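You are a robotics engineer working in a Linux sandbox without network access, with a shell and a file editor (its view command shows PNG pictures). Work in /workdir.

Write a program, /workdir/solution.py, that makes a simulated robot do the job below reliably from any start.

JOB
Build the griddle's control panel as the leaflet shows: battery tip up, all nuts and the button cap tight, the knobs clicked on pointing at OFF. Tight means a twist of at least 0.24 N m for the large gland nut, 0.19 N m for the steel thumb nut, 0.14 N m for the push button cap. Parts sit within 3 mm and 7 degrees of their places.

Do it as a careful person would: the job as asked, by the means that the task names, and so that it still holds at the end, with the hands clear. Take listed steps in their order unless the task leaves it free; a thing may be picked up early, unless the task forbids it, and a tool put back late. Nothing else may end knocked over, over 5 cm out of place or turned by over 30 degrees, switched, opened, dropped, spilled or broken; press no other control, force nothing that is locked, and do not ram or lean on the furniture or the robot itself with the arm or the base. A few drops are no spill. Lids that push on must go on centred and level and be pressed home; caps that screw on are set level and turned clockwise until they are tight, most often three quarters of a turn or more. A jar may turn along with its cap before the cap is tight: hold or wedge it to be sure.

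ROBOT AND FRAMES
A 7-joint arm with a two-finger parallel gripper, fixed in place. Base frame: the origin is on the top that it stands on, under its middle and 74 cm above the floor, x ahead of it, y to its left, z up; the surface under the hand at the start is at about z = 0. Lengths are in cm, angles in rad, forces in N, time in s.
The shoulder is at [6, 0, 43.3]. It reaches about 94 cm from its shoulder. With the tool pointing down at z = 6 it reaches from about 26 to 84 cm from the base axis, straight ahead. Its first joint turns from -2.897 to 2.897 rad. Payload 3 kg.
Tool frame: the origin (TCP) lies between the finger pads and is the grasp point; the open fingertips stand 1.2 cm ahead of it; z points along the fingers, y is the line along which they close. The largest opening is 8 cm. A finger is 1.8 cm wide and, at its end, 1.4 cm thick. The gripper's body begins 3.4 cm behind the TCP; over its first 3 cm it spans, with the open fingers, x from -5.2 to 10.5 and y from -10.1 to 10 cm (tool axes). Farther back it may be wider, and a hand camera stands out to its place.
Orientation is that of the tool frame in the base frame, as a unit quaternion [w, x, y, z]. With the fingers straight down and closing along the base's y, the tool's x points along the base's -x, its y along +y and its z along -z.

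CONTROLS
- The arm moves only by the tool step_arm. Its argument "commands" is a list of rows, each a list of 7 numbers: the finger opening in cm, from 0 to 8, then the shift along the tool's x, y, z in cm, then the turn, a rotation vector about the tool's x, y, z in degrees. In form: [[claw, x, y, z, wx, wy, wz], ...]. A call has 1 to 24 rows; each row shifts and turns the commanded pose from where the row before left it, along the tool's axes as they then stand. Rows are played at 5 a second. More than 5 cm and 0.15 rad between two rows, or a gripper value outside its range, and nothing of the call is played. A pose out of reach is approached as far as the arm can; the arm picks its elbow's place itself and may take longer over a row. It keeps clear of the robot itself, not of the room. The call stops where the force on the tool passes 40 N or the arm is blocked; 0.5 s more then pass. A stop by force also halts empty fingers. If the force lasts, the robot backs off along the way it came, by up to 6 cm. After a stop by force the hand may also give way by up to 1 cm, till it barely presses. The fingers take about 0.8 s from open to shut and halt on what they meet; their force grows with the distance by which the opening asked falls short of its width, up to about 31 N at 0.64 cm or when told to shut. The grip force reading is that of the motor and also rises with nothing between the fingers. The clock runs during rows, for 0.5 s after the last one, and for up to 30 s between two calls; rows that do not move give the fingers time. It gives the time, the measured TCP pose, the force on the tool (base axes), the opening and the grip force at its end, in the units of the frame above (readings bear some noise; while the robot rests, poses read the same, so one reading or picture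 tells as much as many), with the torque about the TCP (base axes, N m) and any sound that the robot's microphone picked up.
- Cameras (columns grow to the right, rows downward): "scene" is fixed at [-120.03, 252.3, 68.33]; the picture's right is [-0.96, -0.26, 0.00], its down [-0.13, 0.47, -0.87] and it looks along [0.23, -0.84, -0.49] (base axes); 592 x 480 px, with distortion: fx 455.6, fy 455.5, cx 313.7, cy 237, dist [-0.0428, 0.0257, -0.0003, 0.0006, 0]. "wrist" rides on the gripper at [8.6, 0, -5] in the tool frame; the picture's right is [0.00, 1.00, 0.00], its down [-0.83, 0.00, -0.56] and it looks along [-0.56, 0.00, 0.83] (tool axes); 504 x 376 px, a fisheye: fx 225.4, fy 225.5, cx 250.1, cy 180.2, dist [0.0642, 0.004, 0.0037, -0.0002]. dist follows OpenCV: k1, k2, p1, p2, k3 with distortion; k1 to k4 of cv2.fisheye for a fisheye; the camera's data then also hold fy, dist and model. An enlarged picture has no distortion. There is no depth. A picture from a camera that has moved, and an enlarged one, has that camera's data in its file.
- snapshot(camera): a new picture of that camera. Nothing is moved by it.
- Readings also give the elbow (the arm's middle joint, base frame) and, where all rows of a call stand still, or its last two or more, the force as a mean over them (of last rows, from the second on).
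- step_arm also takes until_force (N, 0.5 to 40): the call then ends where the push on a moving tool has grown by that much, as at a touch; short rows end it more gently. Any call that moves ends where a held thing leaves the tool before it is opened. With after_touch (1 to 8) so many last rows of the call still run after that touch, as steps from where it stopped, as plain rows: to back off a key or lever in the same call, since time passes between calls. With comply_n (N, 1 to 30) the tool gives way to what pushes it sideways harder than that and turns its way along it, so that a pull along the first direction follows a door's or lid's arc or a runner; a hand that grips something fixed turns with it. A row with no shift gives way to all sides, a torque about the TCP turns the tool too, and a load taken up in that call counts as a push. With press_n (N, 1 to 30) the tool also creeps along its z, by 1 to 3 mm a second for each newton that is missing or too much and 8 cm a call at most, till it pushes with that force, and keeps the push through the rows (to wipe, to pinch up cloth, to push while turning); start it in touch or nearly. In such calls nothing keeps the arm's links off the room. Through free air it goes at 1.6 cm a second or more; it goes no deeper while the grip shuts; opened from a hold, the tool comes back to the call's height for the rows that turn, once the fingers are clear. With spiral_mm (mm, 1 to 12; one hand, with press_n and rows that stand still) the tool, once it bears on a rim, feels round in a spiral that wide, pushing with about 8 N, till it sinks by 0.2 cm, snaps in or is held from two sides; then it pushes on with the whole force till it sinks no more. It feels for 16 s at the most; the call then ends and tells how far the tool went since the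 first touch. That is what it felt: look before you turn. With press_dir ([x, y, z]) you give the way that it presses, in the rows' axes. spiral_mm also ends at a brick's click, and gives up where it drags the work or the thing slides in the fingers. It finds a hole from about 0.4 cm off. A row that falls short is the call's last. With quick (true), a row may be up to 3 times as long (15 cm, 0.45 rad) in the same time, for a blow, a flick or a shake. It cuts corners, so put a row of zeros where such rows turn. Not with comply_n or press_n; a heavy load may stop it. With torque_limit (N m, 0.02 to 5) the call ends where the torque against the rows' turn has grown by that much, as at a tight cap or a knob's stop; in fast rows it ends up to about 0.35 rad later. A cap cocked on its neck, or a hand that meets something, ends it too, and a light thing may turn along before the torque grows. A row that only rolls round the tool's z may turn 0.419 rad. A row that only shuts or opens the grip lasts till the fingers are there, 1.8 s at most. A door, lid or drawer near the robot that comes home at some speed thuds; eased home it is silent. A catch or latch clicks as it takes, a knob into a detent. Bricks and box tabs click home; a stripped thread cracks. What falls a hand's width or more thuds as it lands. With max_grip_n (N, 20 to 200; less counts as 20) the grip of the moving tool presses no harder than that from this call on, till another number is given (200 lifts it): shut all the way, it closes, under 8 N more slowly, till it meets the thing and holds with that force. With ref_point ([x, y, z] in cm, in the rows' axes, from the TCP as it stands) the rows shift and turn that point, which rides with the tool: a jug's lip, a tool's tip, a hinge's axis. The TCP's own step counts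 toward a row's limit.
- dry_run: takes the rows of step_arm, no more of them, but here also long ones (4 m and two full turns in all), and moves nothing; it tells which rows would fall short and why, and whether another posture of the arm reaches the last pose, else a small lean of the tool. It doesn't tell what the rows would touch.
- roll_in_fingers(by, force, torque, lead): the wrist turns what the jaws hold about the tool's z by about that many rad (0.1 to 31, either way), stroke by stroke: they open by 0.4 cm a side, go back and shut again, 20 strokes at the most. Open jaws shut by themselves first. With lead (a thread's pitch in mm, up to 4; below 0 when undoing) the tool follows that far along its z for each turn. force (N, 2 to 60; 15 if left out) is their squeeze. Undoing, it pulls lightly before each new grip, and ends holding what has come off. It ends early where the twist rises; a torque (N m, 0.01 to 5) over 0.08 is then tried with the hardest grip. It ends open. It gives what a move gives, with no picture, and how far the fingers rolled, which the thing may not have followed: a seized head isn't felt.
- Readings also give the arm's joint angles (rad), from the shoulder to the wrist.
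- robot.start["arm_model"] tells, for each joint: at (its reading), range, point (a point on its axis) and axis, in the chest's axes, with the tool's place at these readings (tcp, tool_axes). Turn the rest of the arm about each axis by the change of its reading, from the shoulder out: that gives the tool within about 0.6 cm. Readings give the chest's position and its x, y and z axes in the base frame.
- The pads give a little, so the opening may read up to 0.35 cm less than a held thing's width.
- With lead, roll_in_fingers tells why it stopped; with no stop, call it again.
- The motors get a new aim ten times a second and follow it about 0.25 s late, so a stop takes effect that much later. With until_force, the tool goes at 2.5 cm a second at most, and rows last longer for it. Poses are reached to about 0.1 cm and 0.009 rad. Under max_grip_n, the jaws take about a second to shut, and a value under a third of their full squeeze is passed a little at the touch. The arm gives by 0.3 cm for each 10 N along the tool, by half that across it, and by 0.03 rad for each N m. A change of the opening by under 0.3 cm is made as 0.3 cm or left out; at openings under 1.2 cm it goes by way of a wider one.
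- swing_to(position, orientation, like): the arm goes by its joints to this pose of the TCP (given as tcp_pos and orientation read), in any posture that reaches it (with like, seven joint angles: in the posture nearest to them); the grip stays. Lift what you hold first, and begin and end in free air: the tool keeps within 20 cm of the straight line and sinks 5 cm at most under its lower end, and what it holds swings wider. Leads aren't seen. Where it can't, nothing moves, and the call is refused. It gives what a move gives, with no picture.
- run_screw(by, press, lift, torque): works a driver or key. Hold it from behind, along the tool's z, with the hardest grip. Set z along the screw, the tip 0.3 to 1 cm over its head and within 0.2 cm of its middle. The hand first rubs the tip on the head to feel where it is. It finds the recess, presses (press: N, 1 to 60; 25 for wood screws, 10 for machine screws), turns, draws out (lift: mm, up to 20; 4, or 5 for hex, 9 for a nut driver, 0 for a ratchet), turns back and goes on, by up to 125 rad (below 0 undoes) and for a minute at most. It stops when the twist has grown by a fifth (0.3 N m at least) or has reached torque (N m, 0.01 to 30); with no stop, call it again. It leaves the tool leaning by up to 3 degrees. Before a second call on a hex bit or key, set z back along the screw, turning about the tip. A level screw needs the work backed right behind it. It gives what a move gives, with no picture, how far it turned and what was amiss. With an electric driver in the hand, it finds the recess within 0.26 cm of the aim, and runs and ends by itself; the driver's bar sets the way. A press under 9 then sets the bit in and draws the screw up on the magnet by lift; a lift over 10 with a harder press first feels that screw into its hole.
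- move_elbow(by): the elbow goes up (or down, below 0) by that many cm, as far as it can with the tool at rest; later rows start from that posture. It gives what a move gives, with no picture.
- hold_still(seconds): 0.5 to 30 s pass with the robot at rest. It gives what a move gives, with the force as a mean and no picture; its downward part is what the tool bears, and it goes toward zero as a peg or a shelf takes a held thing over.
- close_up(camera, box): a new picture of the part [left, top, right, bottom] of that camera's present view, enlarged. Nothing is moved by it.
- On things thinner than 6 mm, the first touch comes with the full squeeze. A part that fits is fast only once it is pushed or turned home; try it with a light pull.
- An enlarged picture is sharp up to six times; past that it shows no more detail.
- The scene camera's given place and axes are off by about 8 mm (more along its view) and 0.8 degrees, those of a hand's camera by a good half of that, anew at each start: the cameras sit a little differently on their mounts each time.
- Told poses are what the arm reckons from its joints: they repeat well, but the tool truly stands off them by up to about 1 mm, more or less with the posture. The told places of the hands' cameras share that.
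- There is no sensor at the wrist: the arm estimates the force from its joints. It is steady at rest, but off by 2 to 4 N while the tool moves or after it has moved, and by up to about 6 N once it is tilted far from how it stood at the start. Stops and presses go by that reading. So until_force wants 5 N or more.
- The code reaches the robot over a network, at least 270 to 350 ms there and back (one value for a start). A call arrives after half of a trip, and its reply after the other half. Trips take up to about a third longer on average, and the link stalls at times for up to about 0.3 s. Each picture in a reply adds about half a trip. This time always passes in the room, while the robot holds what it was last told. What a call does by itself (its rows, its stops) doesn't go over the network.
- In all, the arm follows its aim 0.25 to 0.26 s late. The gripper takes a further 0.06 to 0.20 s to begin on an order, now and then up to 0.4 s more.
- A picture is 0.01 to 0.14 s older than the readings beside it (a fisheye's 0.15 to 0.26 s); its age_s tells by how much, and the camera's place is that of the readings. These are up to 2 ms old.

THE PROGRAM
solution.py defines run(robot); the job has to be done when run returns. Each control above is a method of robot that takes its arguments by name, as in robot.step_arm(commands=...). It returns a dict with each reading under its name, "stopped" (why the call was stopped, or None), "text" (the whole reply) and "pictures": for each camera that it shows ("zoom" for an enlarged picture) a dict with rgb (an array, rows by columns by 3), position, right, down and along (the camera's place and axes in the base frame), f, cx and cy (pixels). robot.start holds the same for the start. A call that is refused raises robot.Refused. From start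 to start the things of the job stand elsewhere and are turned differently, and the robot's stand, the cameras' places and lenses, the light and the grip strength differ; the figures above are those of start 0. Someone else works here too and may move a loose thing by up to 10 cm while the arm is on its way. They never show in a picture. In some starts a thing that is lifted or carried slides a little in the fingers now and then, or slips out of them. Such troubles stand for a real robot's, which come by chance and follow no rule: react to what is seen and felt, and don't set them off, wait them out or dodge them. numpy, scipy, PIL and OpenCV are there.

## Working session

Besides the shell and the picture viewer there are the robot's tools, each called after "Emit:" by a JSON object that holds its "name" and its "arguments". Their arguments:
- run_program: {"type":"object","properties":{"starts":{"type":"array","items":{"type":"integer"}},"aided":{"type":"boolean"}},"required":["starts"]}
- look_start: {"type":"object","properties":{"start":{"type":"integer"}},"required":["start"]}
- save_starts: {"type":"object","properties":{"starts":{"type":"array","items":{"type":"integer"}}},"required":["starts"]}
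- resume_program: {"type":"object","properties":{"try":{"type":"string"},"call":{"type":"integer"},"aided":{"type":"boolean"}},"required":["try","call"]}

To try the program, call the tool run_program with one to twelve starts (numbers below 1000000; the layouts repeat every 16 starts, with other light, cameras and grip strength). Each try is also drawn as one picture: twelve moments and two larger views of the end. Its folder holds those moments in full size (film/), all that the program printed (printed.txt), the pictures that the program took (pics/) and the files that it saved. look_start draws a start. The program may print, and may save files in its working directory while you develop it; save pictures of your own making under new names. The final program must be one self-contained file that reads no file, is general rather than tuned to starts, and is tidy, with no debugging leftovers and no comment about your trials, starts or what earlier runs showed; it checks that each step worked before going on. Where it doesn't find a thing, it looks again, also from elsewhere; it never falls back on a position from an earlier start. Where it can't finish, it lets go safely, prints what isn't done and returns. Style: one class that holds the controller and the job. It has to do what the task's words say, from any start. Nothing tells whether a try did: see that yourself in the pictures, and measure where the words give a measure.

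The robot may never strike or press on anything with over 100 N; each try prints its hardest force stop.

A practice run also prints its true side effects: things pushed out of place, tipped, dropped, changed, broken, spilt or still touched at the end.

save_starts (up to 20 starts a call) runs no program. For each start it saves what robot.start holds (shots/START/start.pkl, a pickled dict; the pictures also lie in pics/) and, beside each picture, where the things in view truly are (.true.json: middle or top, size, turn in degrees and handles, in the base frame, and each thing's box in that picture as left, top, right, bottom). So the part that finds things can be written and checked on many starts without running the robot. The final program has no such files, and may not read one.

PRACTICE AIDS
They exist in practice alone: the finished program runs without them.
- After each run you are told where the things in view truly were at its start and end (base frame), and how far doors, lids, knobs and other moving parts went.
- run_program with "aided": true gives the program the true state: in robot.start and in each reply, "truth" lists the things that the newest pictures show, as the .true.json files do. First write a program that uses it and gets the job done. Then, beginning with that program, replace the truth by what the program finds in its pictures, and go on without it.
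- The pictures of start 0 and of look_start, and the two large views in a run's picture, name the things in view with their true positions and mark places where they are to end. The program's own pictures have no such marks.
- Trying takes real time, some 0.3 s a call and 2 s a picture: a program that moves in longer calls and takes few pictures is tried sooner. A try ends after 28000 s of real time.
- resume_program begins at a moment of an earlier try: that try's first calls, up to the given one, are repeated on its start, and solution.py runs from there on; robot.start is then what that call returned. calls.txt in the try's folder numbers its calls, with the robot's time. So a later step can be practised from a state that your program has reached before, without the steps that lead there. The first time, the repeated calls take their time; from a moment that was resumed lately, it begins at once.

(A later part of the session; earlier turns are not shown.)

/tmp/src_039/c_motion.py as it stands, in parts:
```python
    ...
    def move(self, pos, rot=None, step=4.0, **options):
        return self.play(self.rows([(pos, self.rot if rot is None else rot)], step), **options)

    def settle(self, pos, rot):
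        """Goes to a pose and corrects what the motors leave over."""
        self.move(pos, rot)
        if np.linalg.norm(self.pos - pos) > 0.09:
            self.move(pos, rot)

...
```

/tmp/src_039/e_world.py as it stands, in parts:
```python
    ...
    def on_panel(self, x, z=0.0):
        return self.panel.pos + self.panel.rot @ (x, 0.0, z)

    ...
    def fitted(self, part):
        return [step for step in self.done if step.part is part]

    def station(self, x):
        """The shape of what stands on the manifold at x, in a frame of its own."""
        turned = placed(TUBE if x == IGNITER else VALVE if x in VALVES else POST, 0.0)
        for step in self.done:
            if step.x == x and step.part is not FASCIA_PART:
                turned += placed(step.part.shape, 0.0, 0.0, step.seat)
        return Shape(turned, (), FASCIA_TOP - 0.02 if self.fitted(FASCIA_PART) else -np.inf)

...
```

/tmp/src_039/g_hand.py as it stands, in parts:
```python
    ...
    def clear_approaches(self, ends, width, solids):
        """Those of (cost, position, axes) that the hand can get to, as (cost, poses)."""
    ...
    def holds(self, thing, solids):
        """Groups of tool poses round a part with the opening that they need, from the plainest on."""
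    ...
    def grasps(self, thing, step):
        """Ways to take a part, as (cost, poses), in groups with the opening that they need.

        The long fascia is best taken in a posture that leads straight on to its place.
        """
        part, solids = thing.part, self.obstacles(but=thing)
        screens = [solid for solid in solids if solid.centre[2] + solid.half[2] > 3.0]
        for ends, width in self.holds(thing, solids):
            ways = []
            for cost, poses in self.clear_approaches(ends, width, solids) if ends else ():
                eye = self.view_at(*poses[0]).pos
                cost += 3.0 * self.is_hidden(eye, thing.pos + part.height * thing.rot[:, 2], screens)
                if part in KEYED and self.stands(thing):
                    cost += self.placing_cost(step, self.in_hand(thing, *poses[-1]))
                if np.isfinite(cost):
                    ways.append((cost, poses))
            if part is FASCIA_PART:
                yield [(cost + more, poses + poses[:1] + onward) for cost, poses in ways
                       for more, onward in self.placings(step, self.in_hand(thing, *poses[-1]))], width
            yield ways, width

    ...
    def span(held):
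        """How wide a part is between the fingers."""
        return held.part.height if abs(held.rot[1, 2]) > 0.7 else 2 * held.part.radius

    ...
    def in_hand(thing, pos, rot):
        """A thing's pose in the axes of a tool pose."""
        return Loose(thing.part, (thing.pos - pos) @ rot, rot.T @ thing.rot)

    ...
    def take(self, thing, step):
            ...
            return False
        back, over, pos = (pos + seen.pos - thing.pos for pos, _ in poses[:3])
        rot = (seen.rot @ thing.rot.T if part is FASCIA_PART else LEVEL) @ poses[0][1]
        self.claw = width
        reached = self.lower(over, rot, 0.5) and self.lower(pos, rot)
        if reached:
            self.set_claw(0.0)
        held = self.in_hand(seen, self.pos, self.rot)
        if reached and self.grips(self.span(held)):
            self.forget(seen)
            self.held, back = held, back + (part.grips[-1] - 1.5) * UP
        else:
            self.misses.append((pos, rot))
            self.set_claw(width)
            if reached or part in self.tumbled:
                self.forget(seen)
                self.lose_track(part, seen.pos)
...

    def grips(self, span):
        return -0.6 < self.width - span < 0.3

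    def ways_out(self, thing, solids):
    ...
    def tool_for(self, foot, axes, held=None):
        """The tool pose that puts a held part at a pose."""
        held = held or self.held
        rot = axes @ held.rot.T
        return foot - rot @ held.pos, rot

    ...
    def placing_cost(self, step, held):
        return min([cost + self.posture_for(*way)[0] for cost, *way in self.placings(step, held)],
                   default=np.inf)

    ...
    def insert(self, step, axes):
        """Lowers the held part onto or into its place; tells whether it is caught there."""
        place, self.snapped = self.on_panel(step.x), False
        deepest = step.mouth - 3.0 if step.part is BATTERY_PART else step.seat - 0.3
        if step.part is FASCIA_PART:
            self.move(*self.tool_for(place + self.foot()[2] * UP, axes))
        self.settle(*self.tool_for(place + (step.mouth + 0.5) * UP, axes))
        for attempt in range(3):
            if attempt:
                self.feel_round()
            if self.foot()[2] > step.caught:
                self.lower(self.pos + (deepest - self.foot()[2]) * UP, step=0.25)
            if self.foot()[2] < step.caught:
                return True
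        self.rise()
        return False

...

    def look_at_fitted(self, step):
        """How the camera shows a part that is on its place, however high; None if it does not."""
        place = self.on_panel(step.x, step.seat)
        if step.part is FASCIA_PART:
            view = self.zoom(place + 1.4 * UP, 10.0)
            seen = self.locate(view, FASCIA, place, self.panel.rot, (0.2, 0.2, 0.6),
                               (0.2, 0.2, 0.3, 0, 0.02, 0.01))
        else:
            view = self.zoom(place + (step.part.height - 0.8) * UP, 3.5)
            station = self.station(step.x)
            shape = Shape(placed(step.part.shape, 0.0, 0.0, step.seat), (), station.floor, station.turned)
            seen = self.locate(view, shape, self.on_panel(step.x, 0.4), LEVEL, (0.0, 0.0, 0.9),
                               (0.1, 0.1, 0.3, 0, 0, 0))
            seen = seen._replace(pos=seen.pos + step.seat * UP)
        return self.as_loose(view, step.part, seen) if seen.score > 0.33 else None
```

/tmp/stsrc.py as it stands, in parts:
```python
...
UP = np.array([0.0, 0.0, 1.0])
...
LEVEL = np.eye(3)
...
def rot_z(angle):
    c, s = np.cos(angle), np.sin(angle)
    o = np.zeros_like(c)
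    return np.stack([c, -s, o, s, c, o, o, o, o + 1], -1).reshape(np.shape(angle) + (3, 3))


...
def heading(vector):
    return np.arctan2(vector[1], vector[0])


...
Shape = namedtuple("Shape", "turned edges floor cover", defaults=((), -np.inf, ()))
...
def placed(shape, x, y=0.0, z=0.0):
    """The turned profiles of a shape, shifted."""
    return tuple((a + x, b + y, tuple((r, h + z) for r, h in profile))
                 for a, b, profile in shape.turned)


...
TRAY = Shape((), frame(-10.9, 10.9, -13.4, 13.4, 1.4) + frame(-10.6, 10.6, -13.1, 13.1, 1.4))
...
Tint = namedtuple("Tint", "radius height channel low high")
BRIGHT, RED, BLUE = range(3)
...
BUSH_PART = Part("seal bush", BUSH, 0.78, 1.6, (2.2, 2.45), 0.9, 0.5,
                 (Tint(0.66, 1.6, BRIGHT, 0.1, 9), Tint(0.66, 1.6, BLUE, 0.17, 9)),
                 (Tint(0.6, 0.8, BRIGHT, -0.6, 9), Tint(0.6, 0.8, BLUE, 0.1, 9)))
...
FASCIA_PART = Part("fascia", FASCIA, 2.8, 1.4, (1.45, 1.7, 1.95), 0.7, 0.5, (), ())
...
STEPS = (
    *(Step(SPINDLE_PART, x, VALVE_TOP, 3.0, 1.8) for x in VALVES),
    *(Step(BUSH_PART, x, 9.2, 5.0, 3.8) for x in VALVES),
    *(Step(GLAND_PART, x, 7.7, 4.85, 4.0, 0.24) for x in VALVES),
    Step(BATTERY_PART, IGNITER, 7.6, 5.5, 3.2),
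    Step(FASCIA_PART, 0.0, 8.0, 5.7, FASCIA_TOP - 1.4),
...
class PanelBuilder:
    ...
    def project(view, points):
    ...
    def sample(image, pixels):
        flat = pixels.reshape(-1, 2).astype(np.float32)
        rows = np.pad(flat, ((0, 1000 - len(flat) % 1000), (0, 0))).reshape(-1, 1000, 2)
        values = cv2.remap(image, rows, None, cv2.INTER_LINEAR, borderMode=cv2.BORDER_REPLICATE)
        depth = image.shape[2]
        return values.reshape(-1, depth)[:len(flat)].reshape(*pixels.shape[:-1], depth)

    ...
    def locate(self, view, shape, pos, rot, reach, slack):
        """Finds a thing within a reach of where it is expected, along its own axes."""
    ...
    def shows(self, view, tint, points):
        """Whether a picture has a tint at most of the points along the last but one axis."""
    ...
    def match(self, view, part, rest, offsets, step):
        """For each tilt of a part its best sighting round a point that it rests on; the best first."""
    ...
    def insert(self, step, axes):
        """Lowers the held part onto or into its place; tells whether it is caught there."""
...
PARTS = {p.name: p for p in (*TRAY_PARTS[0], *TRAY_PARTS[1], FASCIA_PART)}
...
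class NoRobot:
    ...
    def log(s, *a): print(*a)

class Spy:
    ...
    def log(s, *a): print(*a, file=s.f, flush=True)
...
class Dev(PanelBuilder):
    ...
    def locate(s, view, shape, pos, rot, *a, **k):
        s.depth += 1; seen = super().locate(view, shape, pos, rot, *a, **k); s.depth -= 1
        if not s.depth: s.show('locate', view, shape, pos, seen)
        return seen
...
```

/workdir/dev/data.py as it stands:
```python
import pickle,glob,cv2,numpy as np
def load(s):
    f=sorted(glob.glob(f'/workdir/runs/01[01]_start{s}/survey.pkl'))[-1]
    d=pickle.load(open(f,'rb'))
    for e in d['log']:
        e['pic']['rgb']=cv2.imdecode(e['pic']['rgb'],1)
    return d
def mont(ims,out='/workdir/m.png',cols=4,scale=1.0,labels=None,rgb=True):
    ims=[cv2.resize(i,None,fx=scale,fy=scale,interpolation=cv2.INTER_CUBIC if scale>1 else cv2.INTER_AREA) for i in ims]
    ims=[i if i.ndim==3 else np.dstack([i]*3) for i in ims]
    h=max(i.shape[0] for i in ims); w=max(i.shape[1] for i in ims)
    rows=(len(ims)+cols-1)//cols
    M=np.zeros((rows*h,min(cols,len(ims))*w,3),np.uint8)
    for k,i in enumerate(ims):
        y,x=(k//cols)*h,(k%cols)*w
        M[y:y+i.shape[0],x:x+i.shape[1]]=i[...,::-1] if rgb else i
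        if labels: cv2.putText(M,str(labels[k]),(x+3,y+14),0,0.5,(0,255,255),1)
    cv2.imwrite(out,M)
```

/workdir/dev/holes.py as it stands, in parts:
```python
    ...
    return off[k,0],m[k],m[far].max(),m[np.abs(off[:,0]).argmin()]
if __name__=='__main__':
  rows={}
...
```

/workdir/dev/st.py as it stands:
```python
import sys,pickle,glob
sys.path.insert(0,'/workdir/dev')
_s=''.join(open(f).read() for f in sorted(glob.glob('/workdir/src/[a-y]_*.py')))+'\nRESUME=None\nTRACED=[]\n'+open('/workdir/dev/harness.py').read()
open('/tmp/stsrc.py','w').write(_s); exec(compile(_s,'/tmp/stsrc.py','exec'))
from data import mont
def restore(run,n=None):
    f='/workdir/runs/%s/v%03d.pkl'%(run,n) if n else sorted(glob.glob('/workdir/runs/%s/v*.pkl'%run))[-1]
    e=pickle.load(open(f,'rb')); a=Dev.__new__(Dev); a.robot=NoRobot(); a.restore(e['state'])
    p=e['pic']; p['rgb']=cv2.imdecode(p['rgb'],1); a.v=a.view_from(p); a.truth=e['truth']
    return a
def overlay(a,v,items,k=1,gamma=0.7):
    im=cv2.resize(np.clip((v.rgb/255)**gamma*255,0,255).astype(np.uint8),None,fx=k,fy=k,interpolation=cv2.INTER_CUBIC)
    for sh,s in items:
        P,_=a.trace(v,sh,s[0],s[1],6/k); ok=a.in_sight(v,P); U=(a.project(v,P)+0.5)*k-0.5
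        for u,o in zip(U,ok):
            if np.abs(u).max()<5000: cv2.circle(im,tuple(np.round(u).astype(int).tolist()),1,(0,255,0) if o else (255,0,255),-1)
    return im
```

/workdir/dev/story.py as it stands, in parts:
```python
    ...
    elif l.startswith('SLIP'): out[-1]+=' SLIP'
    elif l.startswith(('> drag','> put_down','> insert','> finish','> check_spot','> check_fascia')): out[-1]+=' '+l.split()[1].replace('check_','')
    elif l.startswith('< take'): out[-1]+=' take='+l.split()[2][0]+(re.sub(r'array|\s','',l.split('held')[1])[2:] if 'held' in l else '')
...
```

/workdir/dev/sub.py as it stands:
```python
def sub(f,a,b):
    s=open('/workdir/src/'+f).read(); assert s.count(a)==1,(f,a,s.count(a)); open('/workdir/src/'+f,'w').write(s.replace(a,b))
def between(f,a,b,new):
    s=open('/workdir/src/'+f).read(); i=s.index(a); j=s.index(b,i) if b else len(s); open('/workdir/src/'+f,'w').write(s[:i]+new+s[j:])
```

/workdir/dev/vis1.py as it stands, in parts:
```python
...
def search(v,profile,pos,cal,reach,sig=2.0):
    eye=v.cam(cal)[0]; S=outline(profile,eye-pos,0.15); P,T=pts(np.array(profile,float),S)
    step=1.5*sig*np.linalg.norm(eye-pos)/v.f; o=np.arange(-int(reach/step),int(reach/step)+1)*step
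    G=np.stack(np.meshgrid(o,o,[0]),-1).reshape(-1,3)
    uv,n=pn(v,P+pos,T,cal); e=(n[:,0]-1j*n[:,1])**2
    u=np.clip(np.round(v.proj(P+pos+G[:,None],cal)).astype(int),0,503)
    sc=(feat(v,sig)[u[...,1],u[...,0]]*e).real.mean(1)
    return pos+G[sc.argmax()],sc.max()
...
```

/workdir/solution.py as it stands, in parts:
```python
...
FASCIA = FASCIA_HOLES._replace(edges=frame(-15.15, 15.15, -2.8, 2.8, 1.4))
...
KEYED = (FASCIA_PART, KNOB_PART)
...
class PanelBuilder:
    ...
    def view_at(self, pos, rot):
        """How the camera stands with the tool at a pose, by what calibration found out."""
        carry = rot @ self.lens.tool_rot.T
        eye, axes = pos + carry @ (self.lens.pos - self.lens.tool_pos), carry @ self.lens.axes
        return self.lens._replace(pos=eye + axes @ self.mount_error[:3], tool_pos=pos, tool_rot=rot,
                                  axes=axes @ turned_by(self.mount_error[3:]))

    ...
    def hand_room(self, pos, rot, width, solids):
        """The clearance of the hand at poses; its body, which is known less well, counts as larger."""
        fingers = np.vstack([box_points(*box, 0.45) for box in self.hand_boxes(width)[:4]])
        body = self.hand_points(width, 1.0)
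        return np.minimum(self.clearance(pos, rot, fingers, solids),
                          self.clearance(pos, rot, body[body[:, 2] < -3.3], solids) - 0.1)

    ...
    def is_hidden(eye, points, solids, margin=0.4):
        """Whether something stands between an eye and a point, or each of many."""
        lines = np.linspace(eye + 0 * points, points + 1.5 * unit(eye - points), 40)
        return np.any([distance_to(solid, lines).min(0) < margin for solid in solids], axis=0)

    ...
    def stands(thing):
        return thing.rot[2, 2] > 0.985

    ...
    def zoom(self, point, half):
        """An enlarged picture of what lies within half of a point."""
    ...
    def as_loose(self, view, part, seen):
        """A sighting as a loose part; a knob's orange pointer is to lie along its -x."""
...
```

```bash
cd /workdir && n=$(grep -n "^SLIP" runs/039_start132/log.txt | head -1 | cut -d: -f1); sed -n "$((n-22)),$((n-9))p;$((n-2)),$((n))p" runs/039_start132/log.txt | cut -c1-210; cat > /tmp/t4.py <<'E'
import sys; sys.path.insert(0,'/workdir/dev')
from st import *
import os
ns=sorted(int(f[-7:-4]) for f in glob.glob('/workdir/runs/039_start132/v1[2-4]*.pkl')); print(ns)
ims=[]
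for n in [k for k in ns if k<130][-2:]+[138,149]:
    a=restore('039_start132',n); items=[(TRAY,t) for t in a.trays[:1]]
    if n==149:
        step=STEPS[3]; st=a.station(step.x); sh=Shape(placed(step.part.shape,0,0,step.seat),(),st.floor,st.turned)
        items=[(sh,a.locate(a.v,sh,a.on_panel(7.2,0.4),LEVEL,(0,0,0.9),(0.1,0.1,0.3,0,0,0)))]
    print(n,a.trays[0].pos,np.degrees(heading(a.trays[0].rot[:,0])),a.rot[:,1],[ (t.pos-a.trays[0].pos)@a.trays[0].rot for t in a.loose if t.part is BUSH_PART])
    ims.append(cv2.resize(overlay(a,a.v,items),(400,400)))
cv2.imwrite('/workdir/m.png',np.hstack(ims)[...,::-1])
E
python /tmp/t4.py; sed -n '/def obstacles/,/^$/p' src/e_world.py; sed -n '/def hand_room/,/^$/p;/def hand_points/,/^$/p;/def hand_boxes/,/^$/p' src/c_motion.py; python - <<'E'
import glob,re,collections,numpy as np
c=collections.defaultdict(list)
for f in sorted(glob.glob('/workdir/runs/03[0-9]_*/log.txt')):
    L=open(f).read().splitlines(); part=None
    for i,l in enumerate(L):
        m=re.match(r"> take \('([^']+)'",l)
        if m: part=m[1]
        if l.startswith('< take True'):
            ax=re.search(r'array\(\[([^\]]*)\]\)\)',l); z=[float(x) for x in ax[1].split(',')]
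            w=[re.search(r' w(\d\.\d+)',k) for k in L[i-4:i] if 'step 1r c0.0' in k]
            if w and abs(z[1])<0.7: c[part].append(float(w[-1][1]))
for k,v in c.items(): print(k,len(v),np.sort(v)[:4],np.median(v),np.sort(v)[-6:])
E
```

```text
     locate BUSH v119 s0.69 57.57 29.90 0.00 d 0.17 -0.10 0.00 yaw 0.0 tilt 0.0
  #120 t247 step until=7.0 15r c2.6 [-0.07 -0.15 7.27 0d] > 57.57 29.87 3.97 F -1 2 2.6 Tz 0.26 w2.59  
  #121 t249 step until=7.0 7r c2.6 [0.04 -0.01 1.80 0d] > 57.54 29.83 2.60 F -1 1 3.5 Tz 0.21 w2.59 STOP in row 7: the force on the tool changed by as much a 
  #122 t250 step 1r c2.6 [0.00 0.00 0.00 0d] > 57.53 29.83 2.60 F -1 2 3.4 Tz 0.19 w2.59  
  #123 t252 step 5r c2.6 [-0.02 -0.01 -8.57 0d] > 57.51 29.89 11.08 F -1 4 1.6 Tz -0.17 w2.59  
< take False cpu 0.3 
< try_step False cpu 0.9 
> try_step ('seal bush', 7.2) 
  #124 swing 60.1 18.4 27.6 [0.4, 0.5, 0.0, 1.8, -0.2, 1.3, -0.3] 
     locate TRAY v125 s0.86 56.35 14.72 0.00 d 0.25 0.20 0.00 yaw -134.5 tilt 0.0
   stock: fascia [ 42.1 -15.2  -0. ]; gland nut [48.1 12.5  0.4]; gland nut [60.3 22.7  0.4]; battery [64.1 10.   0.4]; seal bush [57.4 30.   0. ]
> take ('seal bush', array([57.38, 30.  ,  0.  ])) ('seal bush', 7.2)
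  #126 swing 57.3 30.0 11.2 [0.5, 0.7, -0.0, 2.0, 0.0, 0.5, -1.8] 
     locate BUSH v128 s0.75 57.57 29.94 0.00 d 0.19 -0.06 0.00 yaw 0.0 tilt 0.0
  #133 swing 53.5 1.9 13.3 [0.1, 0.4, -0.2, 2.4, -1.3, 0.2, -1.7] 
  #134 swing 24.7 -6.9 14.8 [-0.2, 0.2, -0.4, 2.8, -2.5, -0.1, -1.7] thud
SLIP at [24.71 -6.93 14.79]
[125, 128, 136, 138, 141, 144, 146, 148, 149]
125 [56.1  14.51  0.  ] -134.46116343777726 [-0.72  0.69 -0.  ] [array([-12.02,  -9.72,   0.  ])]
128 [56.35 14.72  0.  ] -134.4819779655773 [-0.71 -0.71  0.  ] [array([-11.63,  -9.98,   0.  ])]
138 [56.35 14.72  0.  ] -134.4819779655773 [0.09 1.   0.  ] []
     locate station v0 s0.51 24.79 -6.85 -0.18 d 0.05 0.02 -0.58 yaw -0.0 tilt 0.0
149 [56.35 14.72  0.  ] -134.4819779655773 [0.09 1.   0.  ] []
    def obstacles(self, but=None, but_at=None):
        solids = [*self.floors(), *STAND, *self.leaflet_solids(0.3), *self.panel_solids(but_at)]
        solids += [block(tray, (-10.9, -13.4, 0), (10.9, 13.4, 1.4))._replace(wall=0.3)
                   for tray in self.trays]
        solids += [cylinder(self.trays[0].pos + self.trays[0].rot @ (x, y, 0.0), 1.2, 1.6)._replace(wall=0.38)
                   for x, y, _ in HOLDERS.turned]
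        return solids + [self.part_solid(thing) for thing in self.loose if thing is not but]

    def hand_boxes(width):
        """The pads, fingers, body and camera of the hand as boxes in tool axes."""
        h = width / 2
        return np.array([
            ((-0.9, h, -0.7), (0.9, h + 1.5, FINGER_TIP)),
            ((-0.9, -h - 1.5, -0.7), (0.9, -h, FINGER_TIP)),
            ((-1.05, h + 0.8, -3.4), (1.05, h + 2.7, -0.7)),
            ((-1.05, -h - 2.7, -3.4), (1.05, -h - 0.8, -0.7)),
            ((-2.0, -10.3, -6.5), (2.0, 10.3, -3.4)), ((-3.0, -10.3, -11.0), (3.0, 10.3, -6.5)),
            ((-5.2, -1.6, -8.1), (-3.0, 1.6, -4.5)), ((7.6, -1.2, -8.3), (10.9, 1.2, -5.0)),
            ((3.0, -0.5, -9.8), (7.6, 0.5, -7.0))])

    def hand_points(self, width, step):
        """Points on the hand and the wrist, in tool axes."""
        turn = np.arange(0, 2 * np.pi, step / 4.5)
        wrist = [rot_z(turn) @ (4.5, 0.0, z) for z in (-11.0, -15.0, -21.0, -27.0)]
        return np.vstack([box_points(low, high, step) for low, high in self.hand_boxes(width)] + wrist)

valve spindle 127 [0.87 0.88 0.88 0.88] 0.94 [0.96 0.96 0.96 0.97 0.97 0.97]
battery 49 [1.29 1.29 1.29 1.3 ] 1.32 [1.34 1.34 1.34 1.34 1.34 1.36]
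gland nut 93 [3.13 3.14 3.17 3.17] 3.27 [3.33 3.33 3.33 3.33 3.35 3.37]
seal bush 87 [1.42 1.42 1.43 1.43] 1.46 [1.5  1.51 1.51 1.51 1.52 1.73]
knob 97 [3.34 3.38 3.39 3.39] 3.47 [3.51 3.51 3.52 3.52 3.52 3.53]
button cap 40 [3.02 3.02 3.02 3.02] 3.07 [3.1  3.11 3.11 3.12 3.14 3.38]
bezel 80 [4.09 4.09 4.1  4.1 ] 4.25 [4.3  4.3  4.3  4.31 4.32 4.32]
thumb nut 97 [2.15 2.16 2.16 2.17] 2.24 [2.29 2.29 2.3  2.31 2.32 2.32]
fascia 33 [5.56 5.57 5.57 5.57] 5.59 [5.59 5.59 5.59 5.6  5.6  5.6 ]
```

View /workdir/m.png

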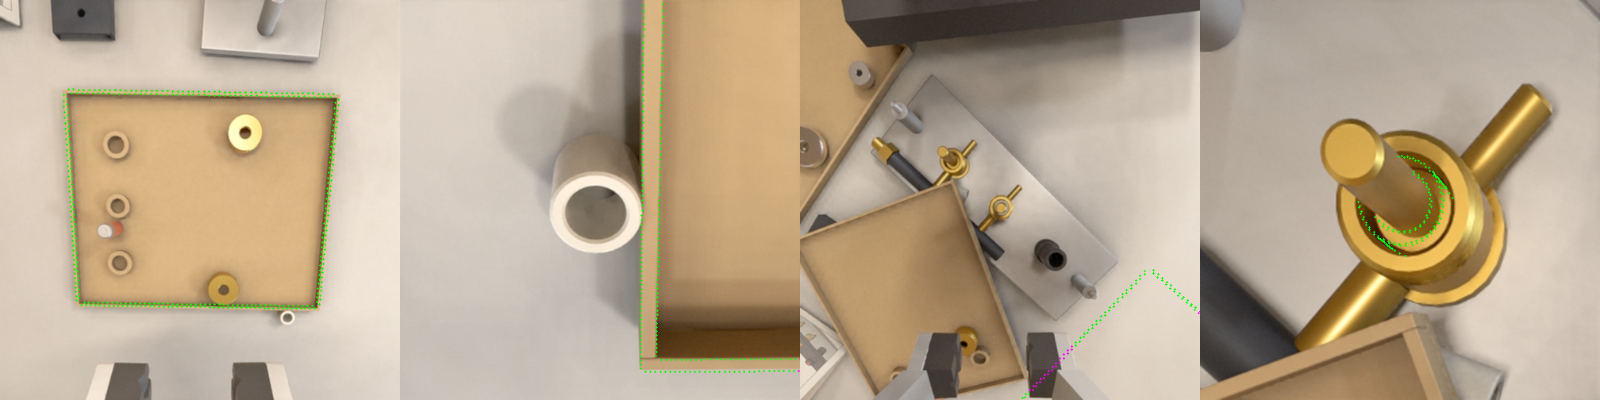

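```bash
cd /workdir && sed -n '/def hand_room/,/^$/p;/def settle/,/^$/p' src/*.py; grep -n "tints\|\.hues" src/*.py | cut -c1-150; sed -n '/def tinted/,/^$/p;/def tint/,/^$/p;/def as_loose/,/^$/p' src/*.py; for s in 130 134; do grep -B3 "STOP.*\(limit\|40\)" runs/039_start$s/log.txt | grep -v "changed by" | cut -c1-200 | tail -4; done
```

```text
    def settle(self, pos, rot):
        """Goes to a pose and corrects what the motors leave over."""
        self.move(pos, rot)
        if np.linalg.norm(self.pos - pos) > 0.09:
            self.move(pos, rot)

    def hand_room(self, pos, rot, width, solids):
        """The clearance of the hand at poses; its body, which is known less well, counts as larger."""
        fingers = np.vstack([box_points(*box, 0.45) for box in self.hand_boxes(width)[:4]])
        body = self.hand_points(width, 1.0)
        return np.minimum(self.clearance(pos, rot, fingers, solids),
                          self.clearance(pos, rot, body[body[:, 2] < -3.3], solids) - 0.1)

    def settled(self, views, part, poses, solids, slack=0.12):
        """Fits of a resting part that begin at poses, the best first."""
        found = [self.fit(views, part.shape, *pose[:2], TUMBLED) for pose in poses]
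        found = [Sighting(pos, rot, score - self.unrest(part, pos, rot, solids, slack))
                 for pos, rot, score in found]
        return sorted(found, key=lambda seen: -self.merit(views, part.shape, seen))

src/a_steps.py:8:# tints show where it stands upright, its hues however it lies. Fallen, it is held at its waist.
src/a_steps.py:9:Part = namedtuple("Part", "name shape radius height grips waist least_score tints hues")
src/f_look.py:114:        if "tints" not in view.fields:
src/f_look.py:116:            view.fields["tints"] = np.dstack([green - np.median(green), red - green, blue - green])
src/f_look.py:117:        values = self.sample(view.fields["tints"], self.project(view, points))
src/f_look.py:121:    def has_tints(self, view, part, places):
src/f_look.py:125:                       for tint in part.tints], axis=0)
src/f_look.py:133:            likely = offsets[self.in_sight(view, cell + offsets) & self.has_tints(view, part, cell + offsets)]
src/f_look.py:145:            if (seen.score > part.least_score and self.has_tints(view, part, seen.pos[None])[0]
src/f_search.py:21:                       for hue in part.hues], axis=0)
    def as_loose(self, view, part, seen):
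        """A sighting as a loose part; a knob's orange pointer is to lie along its -x."""
        if part is not KNOB_PART:
            return Loose(part, seen.pos, seen.rot)
        ways = seen.rot @ rot_z(np.radians(np.arange(0, 360, 3)))
        mark = grid((0.55, 0.15, 0), 0.1) + (-0.9, 0.0, 2.78)
        pixels = self.project(view, seen.pos + np.einsum("nij,mj->nmi", ways, mark))
        orange = (self.sample(view.log, pixels) @ (1, 0, -1)).mean(1)
        return Loose(part, seen.pos, self.pointer_near(view, seen.pos, ways[orange.argmax()], 9))

< go_to_turn 0.5235987755982987 cpu 1.0 
  #563 t1204 step 1r c0.0 [0.00 0.00 0.00 0d] > 37.54 5.13 13.41 F -1 -0 -0.8 Tz 0.08 w0.00  
  #564 t1204 step 1r c0.0 [0.04 -0.05 0.89 0d] > 37.62 5.08 12.55 F -0 0 -2.3 Tz 0.08 w0.00  
  #565 t1208 step until=24.0 24r c0.0 [0.04 0.05 1.61 0d] > 37.54 5.04 12.02 F -1 1 -0.4 Tz 0.15 w0.00 STOP in row 13: the force on the tool passed its limit at {'heard': 'snap'}
< go_to_turn 0.5235987755982988 cpu 0.7 
  #546 t1190 step 1r c0.0 [0.00 0.00 0.00 0d] > 33.18 -23.16 13.28 F 0 -0 0.9 Tz 0.11 w0.00  
  #547 t1191 step 1r c0.0 [-0.08 0.00 0.83 0d] > 33.22 -23.24 12.40 F -0 -0 0.4 Tz 0.36 w0.00  
  #548 t1194 step until=24.0 23r c0.0 [0.00 0.01 1.60 0d] > 33.18 -23.22 11.99 F 1 -1 0.5 Tz 0.14 w0.63 STOP in row 12: the force on the tool passed its limit at {'heard': 'snap'}
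```

```bash
cd /workdir && sed -n 110,126p src/f_look.py; sed -n '/def panel_solids/,/^$/p;/def station/,/^$/p' src/e_world.py; cat > dev/fitted.py <<'E'
import sys,re,collections; sys.path.insert(0,'/workdir/dev')
from st import *
from multiprocessing import Pool
cv2.setNumThreads(1)
Dev.show=lambda *a,**k:None
def rate(a,step):
    a.done=list(STEPS[:STEPS.index(step)]); st=a.station(step.x); sh=Shape(placed(step.part.shape,0,0,step.seat),(),st.floor,st.turned)
    r=[a.locate(a.v,sh,a.on_panel(step.x,0.4),LEVEL,(k,k,0.9),(0.1,0.1,0.3,0,0,0)) for k in (0,0.25)]
    s=r[0] if r[0].score>0.5 else r[1]
    ring=s.pos+(step.seat+1.6)*UP+0.66*rot_z(np.arange(24)*np.pi/12)[:,0]
    blue=a.sample(a.v.log,a.project(a.v,ring))@(-1,0,1)
    return r[0].score,r[1].score,r[0].pos[2],r[1].pos[2],np.percentile(blue,70)
def work(f):
    run=f.split('/')[-2]; L=open(f).read().splitlines(); out=[]
    for i,l in enumerate(L):
        m=re.match(r"> look_at_fitted \('([^']+)', (\S+)\)",l)
        if not m or m[1]=='fascia': continue
        n=int(re.search(r' v(\d+)',L[i+1])[1]); step=[s for s in STEPS if s.part.name==m[1] and s.x==float(m[2])][0]
        j=i
        while not L[j].startswith('< finish'): j+=1
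        present=L[j].startswith('< finish True') or run=='039_start129'
        if run=='039_start132' and step==STEPS[3]: present=False
        if run=='039_start129' and n>100: continue
        a=restore(run,n); out.append((m[1],present,run,n,rate(a,step)))
        later=[s for s in STEPS[STEPS.index(step)+1:] if s.x==step.x and s.part is not FASCIA_PART]
        if present and later and L[i-1].startswith('> finish') and later[0].part.name in('seal bush','gland nut','knob'): out.append((later[0].part.name,False,run,-n,rate(a,later[0])))
    return out
if __name__=='__main__':
    with Pool(8) as p: R=sum(p.map(work,sorted(glob.glob('/workdir/runs/03[13689]_*/log.txt'))),[])
    pickle.dump(R,open('/tmp/fitted.pkl','wb'))
    for name in dict.fromkeys(r[0] for r in R):
        for pres in (True,False):
            A=np.array([r[4] for r in R if r[0]==name and r[1]==pres])
            if len(A):
                q=(lambda v:np.sort(v)[:5]) if pres else (lambda v:np.sort(v)[::-1][:5])
                print(name,pres,len(A),'old',q(A[:,0]),'new',q(A[:,1]),('blue',q(A[:,4])) if name=='seal bush' else '', 'dz',np.percentile(A[:,3]-A[:,2],[5,95]) if pres else '')
E
nproc; timeout 560 python dev/fitted.py
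```

```text
        return len(looks) >= 6 and miss < 1.0

    def shows(self, view, tint, points):
        """Whether a picture has a tint at most of the points along the last but one axis."""
        if "tints" not in view.fields:
            red, green, blue = np.moveaxis(cv2.GaussianBlur(view.log, (0, 0), 0.7) - self.cardboard, 2, 0)
            view.fields["tints"] = np.dstack([green - np.median(green), red - green, blue - green])
        values = self.sample(view.fields["tints"], self.project(view, points))
        value = np.median(values[..., tint.channel], axis=-1)
        return (tint.low < value) & (value < tint.high)

    def has_tints(self, view, part, places):
        """At which places the picture has the colours of an upright part."""
        near_side = rot_z(heading(view.pos - places.mean(0)) + np.linspace(-1, 1, 5))
        return np.all([self.shows(view, tint, places[:, None] + near_side @ (tint.radius, 0.0, tint.height))
                       for tint in part.tints], axis=0)

    def panel_solids(self, but_at=None):
        """What stands on the manifold's plate, but for the round things at one place."""
        solids = [block(self.panel, (-4.0, 3.4, 0), (15.8, 5.3, 3.3))]
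        solids += [block(self.panel, (x - 0.5, -3.5, 2.0), (x + 0.5, 3.5, 3.1)) for x in VALVES]
        rounds = [(IGNITER, 0.0, 1.2, 7.6)] + [(x, 0.0, 1.35, 4.6) for x in VALVES]
        rounds += [(x, 0.0, *size) for x in POSTS for size in ((0.8, 6.4), (0.3, 8.0))]
        rounds += [(step.x, step.seat, step.part.radius, step.part.height)
                   for step in self.done if step.part is not FASCIA_PART]
        return solids + [cylinder(self.on_panel(x, z), radius, height)
                         for x, z, radius, height in rounds if x != but_at]

    def station(self, x):
        """The shape of what stands on the manifold at x, in a frame of its own."""
        turned = placed(TUBE if x == IGNITER else VALVE if x in VALVES else POST, 0.0)
        for step in self.done:
            if step.x == x and step.part is not FASCIA_PART:
                turned += placed(step.part.shape, 0.0, 0.0, step.seat)
        return Shape(turned, (), FASCIA_TOP - 0.02 if self.fitted(FASCIA_PART) else -np.inf)

2
valve spindle True 67 old [0.14 0.16 0.2  0.2  0.21] new [0.59 0.73 0.75 0.77 0.77]  dz [-0.1   0.01]
valve spindle False 4 old [ 0.12  0.11  0.05 -0.01] new [0.18 0.16 0.15 0.09]  dz 
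seal bush True 52 old [0.34 0.39 0.44 0.52 0.56] new [0.63 0.64 0.66 0.66 0.67] ('blue', array([-0.41, -0.4 , -0.36, -0.36, -0.34])) dz [0.06 0.46]
seal bush False 61 old [0.51 0.32 0.31 0.31 0.29] new [0.69 0.53 0.49 0.47 0.46] ('blue', array([-1.09, -1.11, -1.13, -1.17, -1.19])) dz 
gland nut True 154 old [0.17 0.33 0.37 0.38 0.4 ] new [0.66 0.66 0.66 0.67 0.67]  dz [-0.01  0.21]
gland nut False 52 old [0.2  0.19 0.19 0.18 0.18] new [0.22 0.2  0.2  0.19 0.19]  dz 
battery True 25 old [0.45 0.6  0.65 0.66 0.68] new [0.6  0.65 0.66 0.7  0.7 ]  dz [-0.08  0.04]
battery False 4 old [0.33 0.22 0.2  0.  ] new [0.41 0.35 0.35 0.  ]  dz 
thumb nut True 134 old [0.25 0.31 0.33 0.36 0.41] new [0.69 0.71 0.71 0.73 0.73]  dz [-0.01  0.16]
thumb nut False 4 old [0.04 0.03 0.02 0.01] new [0.1  0.1  0.07 0.03]  dz 
button cap True 67 old [0.32 0.36 0.37 0.47 0.54] new [0.69 0.69 0.71 0.71 0.72]  dz [-0.02  0.05]
bezel True 45 old [0.38 0.39 0.4  0.44 0.44] new [0.44 0.48 0.49 0.7  0.71]  dz [-0.03  0.11]
bezel False 5 old [0.5  0.5  0.48 0.45 0.45] new [0.59 0.54 0.52 0.5  0.5 ]  dz 
knob True 93 old [0.21 0.22 0.23 0.28 0.3 ] new [0.5  0.52 0.54 0.54 0.54]  dz [-0.2   0.02]
knob False 52 old [0.69 0.66 0.63 0.61 0.52] new [0.71 0.7  0.7  0.68 0.68]  dz 
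```

```bash
cd /workdir && cat > /tmp/t5.py <<'E'
import sys; sys.path.insert(0,'/workdir/dev')
from st import *
Dev.show=lambda *a,**k:None
R=pickle.load(open('/tmp/fitted.pkl','rb'))
two=lambda r:(r[0],r[2]) if r[0]>0.5 else (r[1],r[3])
for name in dict.fromkeys(r[0] for r in R):
    for pres in (True,False):
        A=np.array([two(r[4]) for r in R if r[0]==name and r[1]==pres and two(r[4])[0]>0.33])
        if len(A): print(name,pres,len(A),'score',np.percentile(A[:,0],[0,100]),'z',np.percentile(A[:,1],[0,3,50,97,100]))
print([(r[0],r[2],r[3],np.round(r[4][:4],2).tolist()) for r in R if not r[1] and r[0] in('battery','bezel')])
for name in ('seal bush','knob','battery','bezel'):
  for pres in (True,False):
    out=[]
    for r in R:
        if r[0]!=name or r[1]!=pres: continue
        a=restore(r[2],abs(r[3])); part=PARTS[name]
        c=a.v.pos; step=min([s for s in STEPS if s.part is part],key=lambda s:np.linalg.norm(a.project(a.v,a.on_panel(s.x,s.seat+part.height-0.8))-np.array(a.v.rgb.shape[1::-1])/2))
        pos=a.on_panel(step.x,step.seat+two(r[4])[1])
        out.append([bool(a.shows(a.v,t,pos+rot_z(heading(c-pos)+np.linspace(-1,1,5))@(t.radius,0,t.height))) for t in part.tints]+[bool(a.shows(a.v,Tint(0,0,BLUE,0.05,9),a.on_panel(step.x,9.2)+0.2*rot_z(np.arange(5)*1.26)[:,0]))])
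    print(name,pres,len(out),np.sum(out,0))
E
timeout 500 python /tmp/t5.py
```

```text
valve spindle True 67 score [0.59 0.88] z [-0.14 -0.12 -0.02  0.06  0.12]
seal bush True 52 score [0.52 0.76] z [-0.14 -0.1   0.03  0.31  0.36]
seal bush False 44 score [0.33 0.53] z [-0.56 -0.55 -0.43 -0.19 -0.04]
gland nut True 154 score [0.51 0.83] z [-0.23 -0.04  0.41  0.53  0.6 ]
battery True 25 score [0.6 0.8] z [-0.03 -0.03  0.04  0.1   0.1 ]
battery False 3 score [0.35 0.41] z [-0.38 -0.36 -0.17 -0.11 -0.11]
thumb nut True 134 score [0.5  0.88] z [-0.19 -0.07  0.57  0.65  0.66]
button cap True 67 score [0.54 0.85] z [-0.09 -0.05  0.29  0.36  0.36]
bezel True 45 score [0.44 0.85] z [-0.17 -0.07 -0.    0.21  0.4 ]
bezel False 5 score [0.5  0.59] z [0.37 0.38 0.59 0.65 0.65]
knob True 93 score [0.5  0.74] z [-0.09 -0.07  0.1   0.24  0.24]
knob False 7 score [0.5 0.7] z [-0.11 -0.07  0.16  0.25  0.26]
[('battery', '031_start0', 315, [0.33, 0.41, -0.34, -0.11]), ('battery', '031_start0', 319, [0.2, 0.35, 0.11, -0.17]), ('battery', '031_start0', 323, [0.0, 0.0, -0.56, -0.56]), ('battery', '031_start0', 327, [0.22, 0.35, -0.26, -0.38]), ('bezel', '031_start5', 1100, [0.45, 0.5, 0.44, 0.37]), ('bezel', '033_start1', 830, [0.48, 0.52, 0.48, 0.65]), ('bezel', '033_start1', 847, [0.5, 0.54, 0.46, 0.6]), ('bezel', '039_start128', 676, [0.45, 0.5, 0.45, 0.49]), ('bezel', '039_start133', 586, [0.5, 0.59, 0.47, 0.59])]
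seal bush True 52 [23 37  0]
seal bush False 61 [ 0  4 10]
knob True 93 [92 93 93 88]
knob False 52 [ 8 46 52  8]
battery True 25 [ 0 23]
battery False 4 [0 4]
bezel True 45 [39  1]
bezel False 5 [4 0]
```

```bash
cd /workdir && grep -n "settle(" src/*.py | grep -v settled | cut -c1-140; python - <<'E'
import sys; sys.path.insert(0,'dev')
from sub import sub, between
sub('g_hand.py','''        screens = [solid for solid in solids if solid.centre[2] + solid.half[2] > 3.0]
        for ends, width in self.holds(thing, solids):
            ways = []
            for cost, poses in self.clear_approaches(ends, width, solids) if ends else ():
                eye = self.view_at(*poses[0]).pos
                cost += 3.0 * self.is_hidden(eye, thing.pos + part.height * thing.rot[:, 2], screens)
                if part in KEYED and self.stands(thing):
                    cost += self.placing_cost(step, self.in_hand(thing, *poses[-1]))
''','''        screens = [solid for solid in solids if solid.centre[2] + solid.half[2] > 3.0]
        walls = [solid for solid in solids if np.isfinite(solid.wall)]
        for ends, width in self.holds(thing, solids):
            ways = []
            for cost, poses in self.clear_approaches(ends, width, solids) if ends else ():
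                eye, held = self.view_at(*poses[0]).pos, self.in_hand(thing, *poses[-1])
                if self.hand_room(*poses[-1], self.span(held), walls) < 0.05:
                    continue
                cost += 3.0 * self.is_hidden(eye, thing.pos + part.height * thing.rot[:, 2], screens)
                if part in KEYED and self.stands(thing):
                    cost += self.placing_cost(step, held)
''')
sub('g_hand.py','''        The long fascia is best taken in a posture that leads straight on to its place.
''','''        The fingers must not shut on a tray's wall as well. The long fascia is best taken in a
        posture that leads straight on to its place.
''')
sub('g_hand.py','''if reached and self.grips(self.span(held)):''','''if reached and self.grips(self.span(held), 0.1 if self.stands(seen) else 0.3):''')
sub('g_hand.py','''    def grips(self, span):
        return -0.6 < self.width - span < 0.3
''','''    def grips(self, span, leeway=0.3):
        """Whether the shut fingers hold a thing of that span, and nothing with it."""
        return -0.6 < self.width - span < leeway
''')
sub('g_hand.py','''        self.settle(*self.tool_for(place + (step.mouth + 0.5) * UP, axes))
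        for attempt in range(3):
''','''        free = self.settle(*self.tool_for(place + (step.mouth + 0.5) * UP, axes))
        for attempt in range(3 if free else 0):
''')
sub('c_motion.py','''        """Goes to a pose and corrects what the motors leave over."""
        self.move(pos, rot)
        if np.linalg.norm(self.pos - pos) > 0.09:
            self.move(pos, rot)
''','''        """Goes to a pose and corrects what the motors leave over; tells whether the way was free."""
        free = self.move(pos, rot, 0.5, until_force=12.0)
        if free and np.linalg.norm(self.pos - pos) > 0.09:
            self.move(pos, rot)
        return free
''')
between('g_hand.py','    def look_at_fitted(self, step):',None,'''    def is_brass(self, view, middle, radius):
        """Whether the picture is yellow round most of a level ring."""
        ring = middle + radius * rot_z(np.arange(24) * np.pi / 12)[:, 0]
        return np.percentile(self.sample(view.log, self.project(view, ring)) @ (1, 0, -1), 30) > 0.75

    def look_at_fitted(self, step):
        """How the camera shows a part that is on its place, however high; None if it does not."""
        part, place = step.part, self.on_panel(step.x, step.seat)
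        if part is FASCIA_PART:
            view = self.zoom(place + 1.4 * UP, 10.0)
            seen = self.locate(view, FASCIA, place, self.panel.rot, (0.2, 0.2, 0.6),
                               (0.2, 0.2, 0.3, 0, 0.02, 0.01))
        else:
            view, station = self.zoom(place + (part.height - 0.8) * UP, 3.5), self.station(step.x)
            shape = Shape(placed(part.shape, 0.0, 0.0, step.seat), (), station.floor, station.turned)
            origin, slack = self.on_panel(step.x, 0.4), (0.1, 0.1, 0.3, 0, 0, 0)
            seen = self.locate(view, shape, origin, LEVEL, (0.0, 0.0, 0.9), slack)
            if seen.score < 0.5:
                aside = self.locate(view, shape, origin, LEVEL, (0.25, 0.25, 0.9), slack)
                seen = aside if aside.score > 0.45 else seen
            seen = seen._replace(pos=seen.pos + step.seat * UP)
        bare_bore = part is BUSH_PART and self.is_brass(view, seen.pos + part.height * UP, 0.66)
        return self.as_loose(view, part, seen) if seen.score > 0.36 and not bare_bore else None
''')
E
sed -n '/    def move(/,/^$/p' src/c_motion.py; python build.py final && python dev/unused.py && awk 'length>110' solution.py; python build.py dev/full.py
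```

```text
src/c_motion.py:205:    def settle(self, pos, rot):
src/g_hand.py:447:        self.settle(*self.tool_for(place + (step.mouth + 0.5) * UP, axes))
src/g_hand.py:556:        self.settle(touch + 0.4 * UP, tool_down(heading(-self.rot[:, 0])))
    def move(self, pos, rot=None, step=4.0, **options):
        return self.play(self.rows([(pos, self.rot if rot is None else rot)], step), **options)

2032 lines
never read set()
never set set()
2169 lines
```

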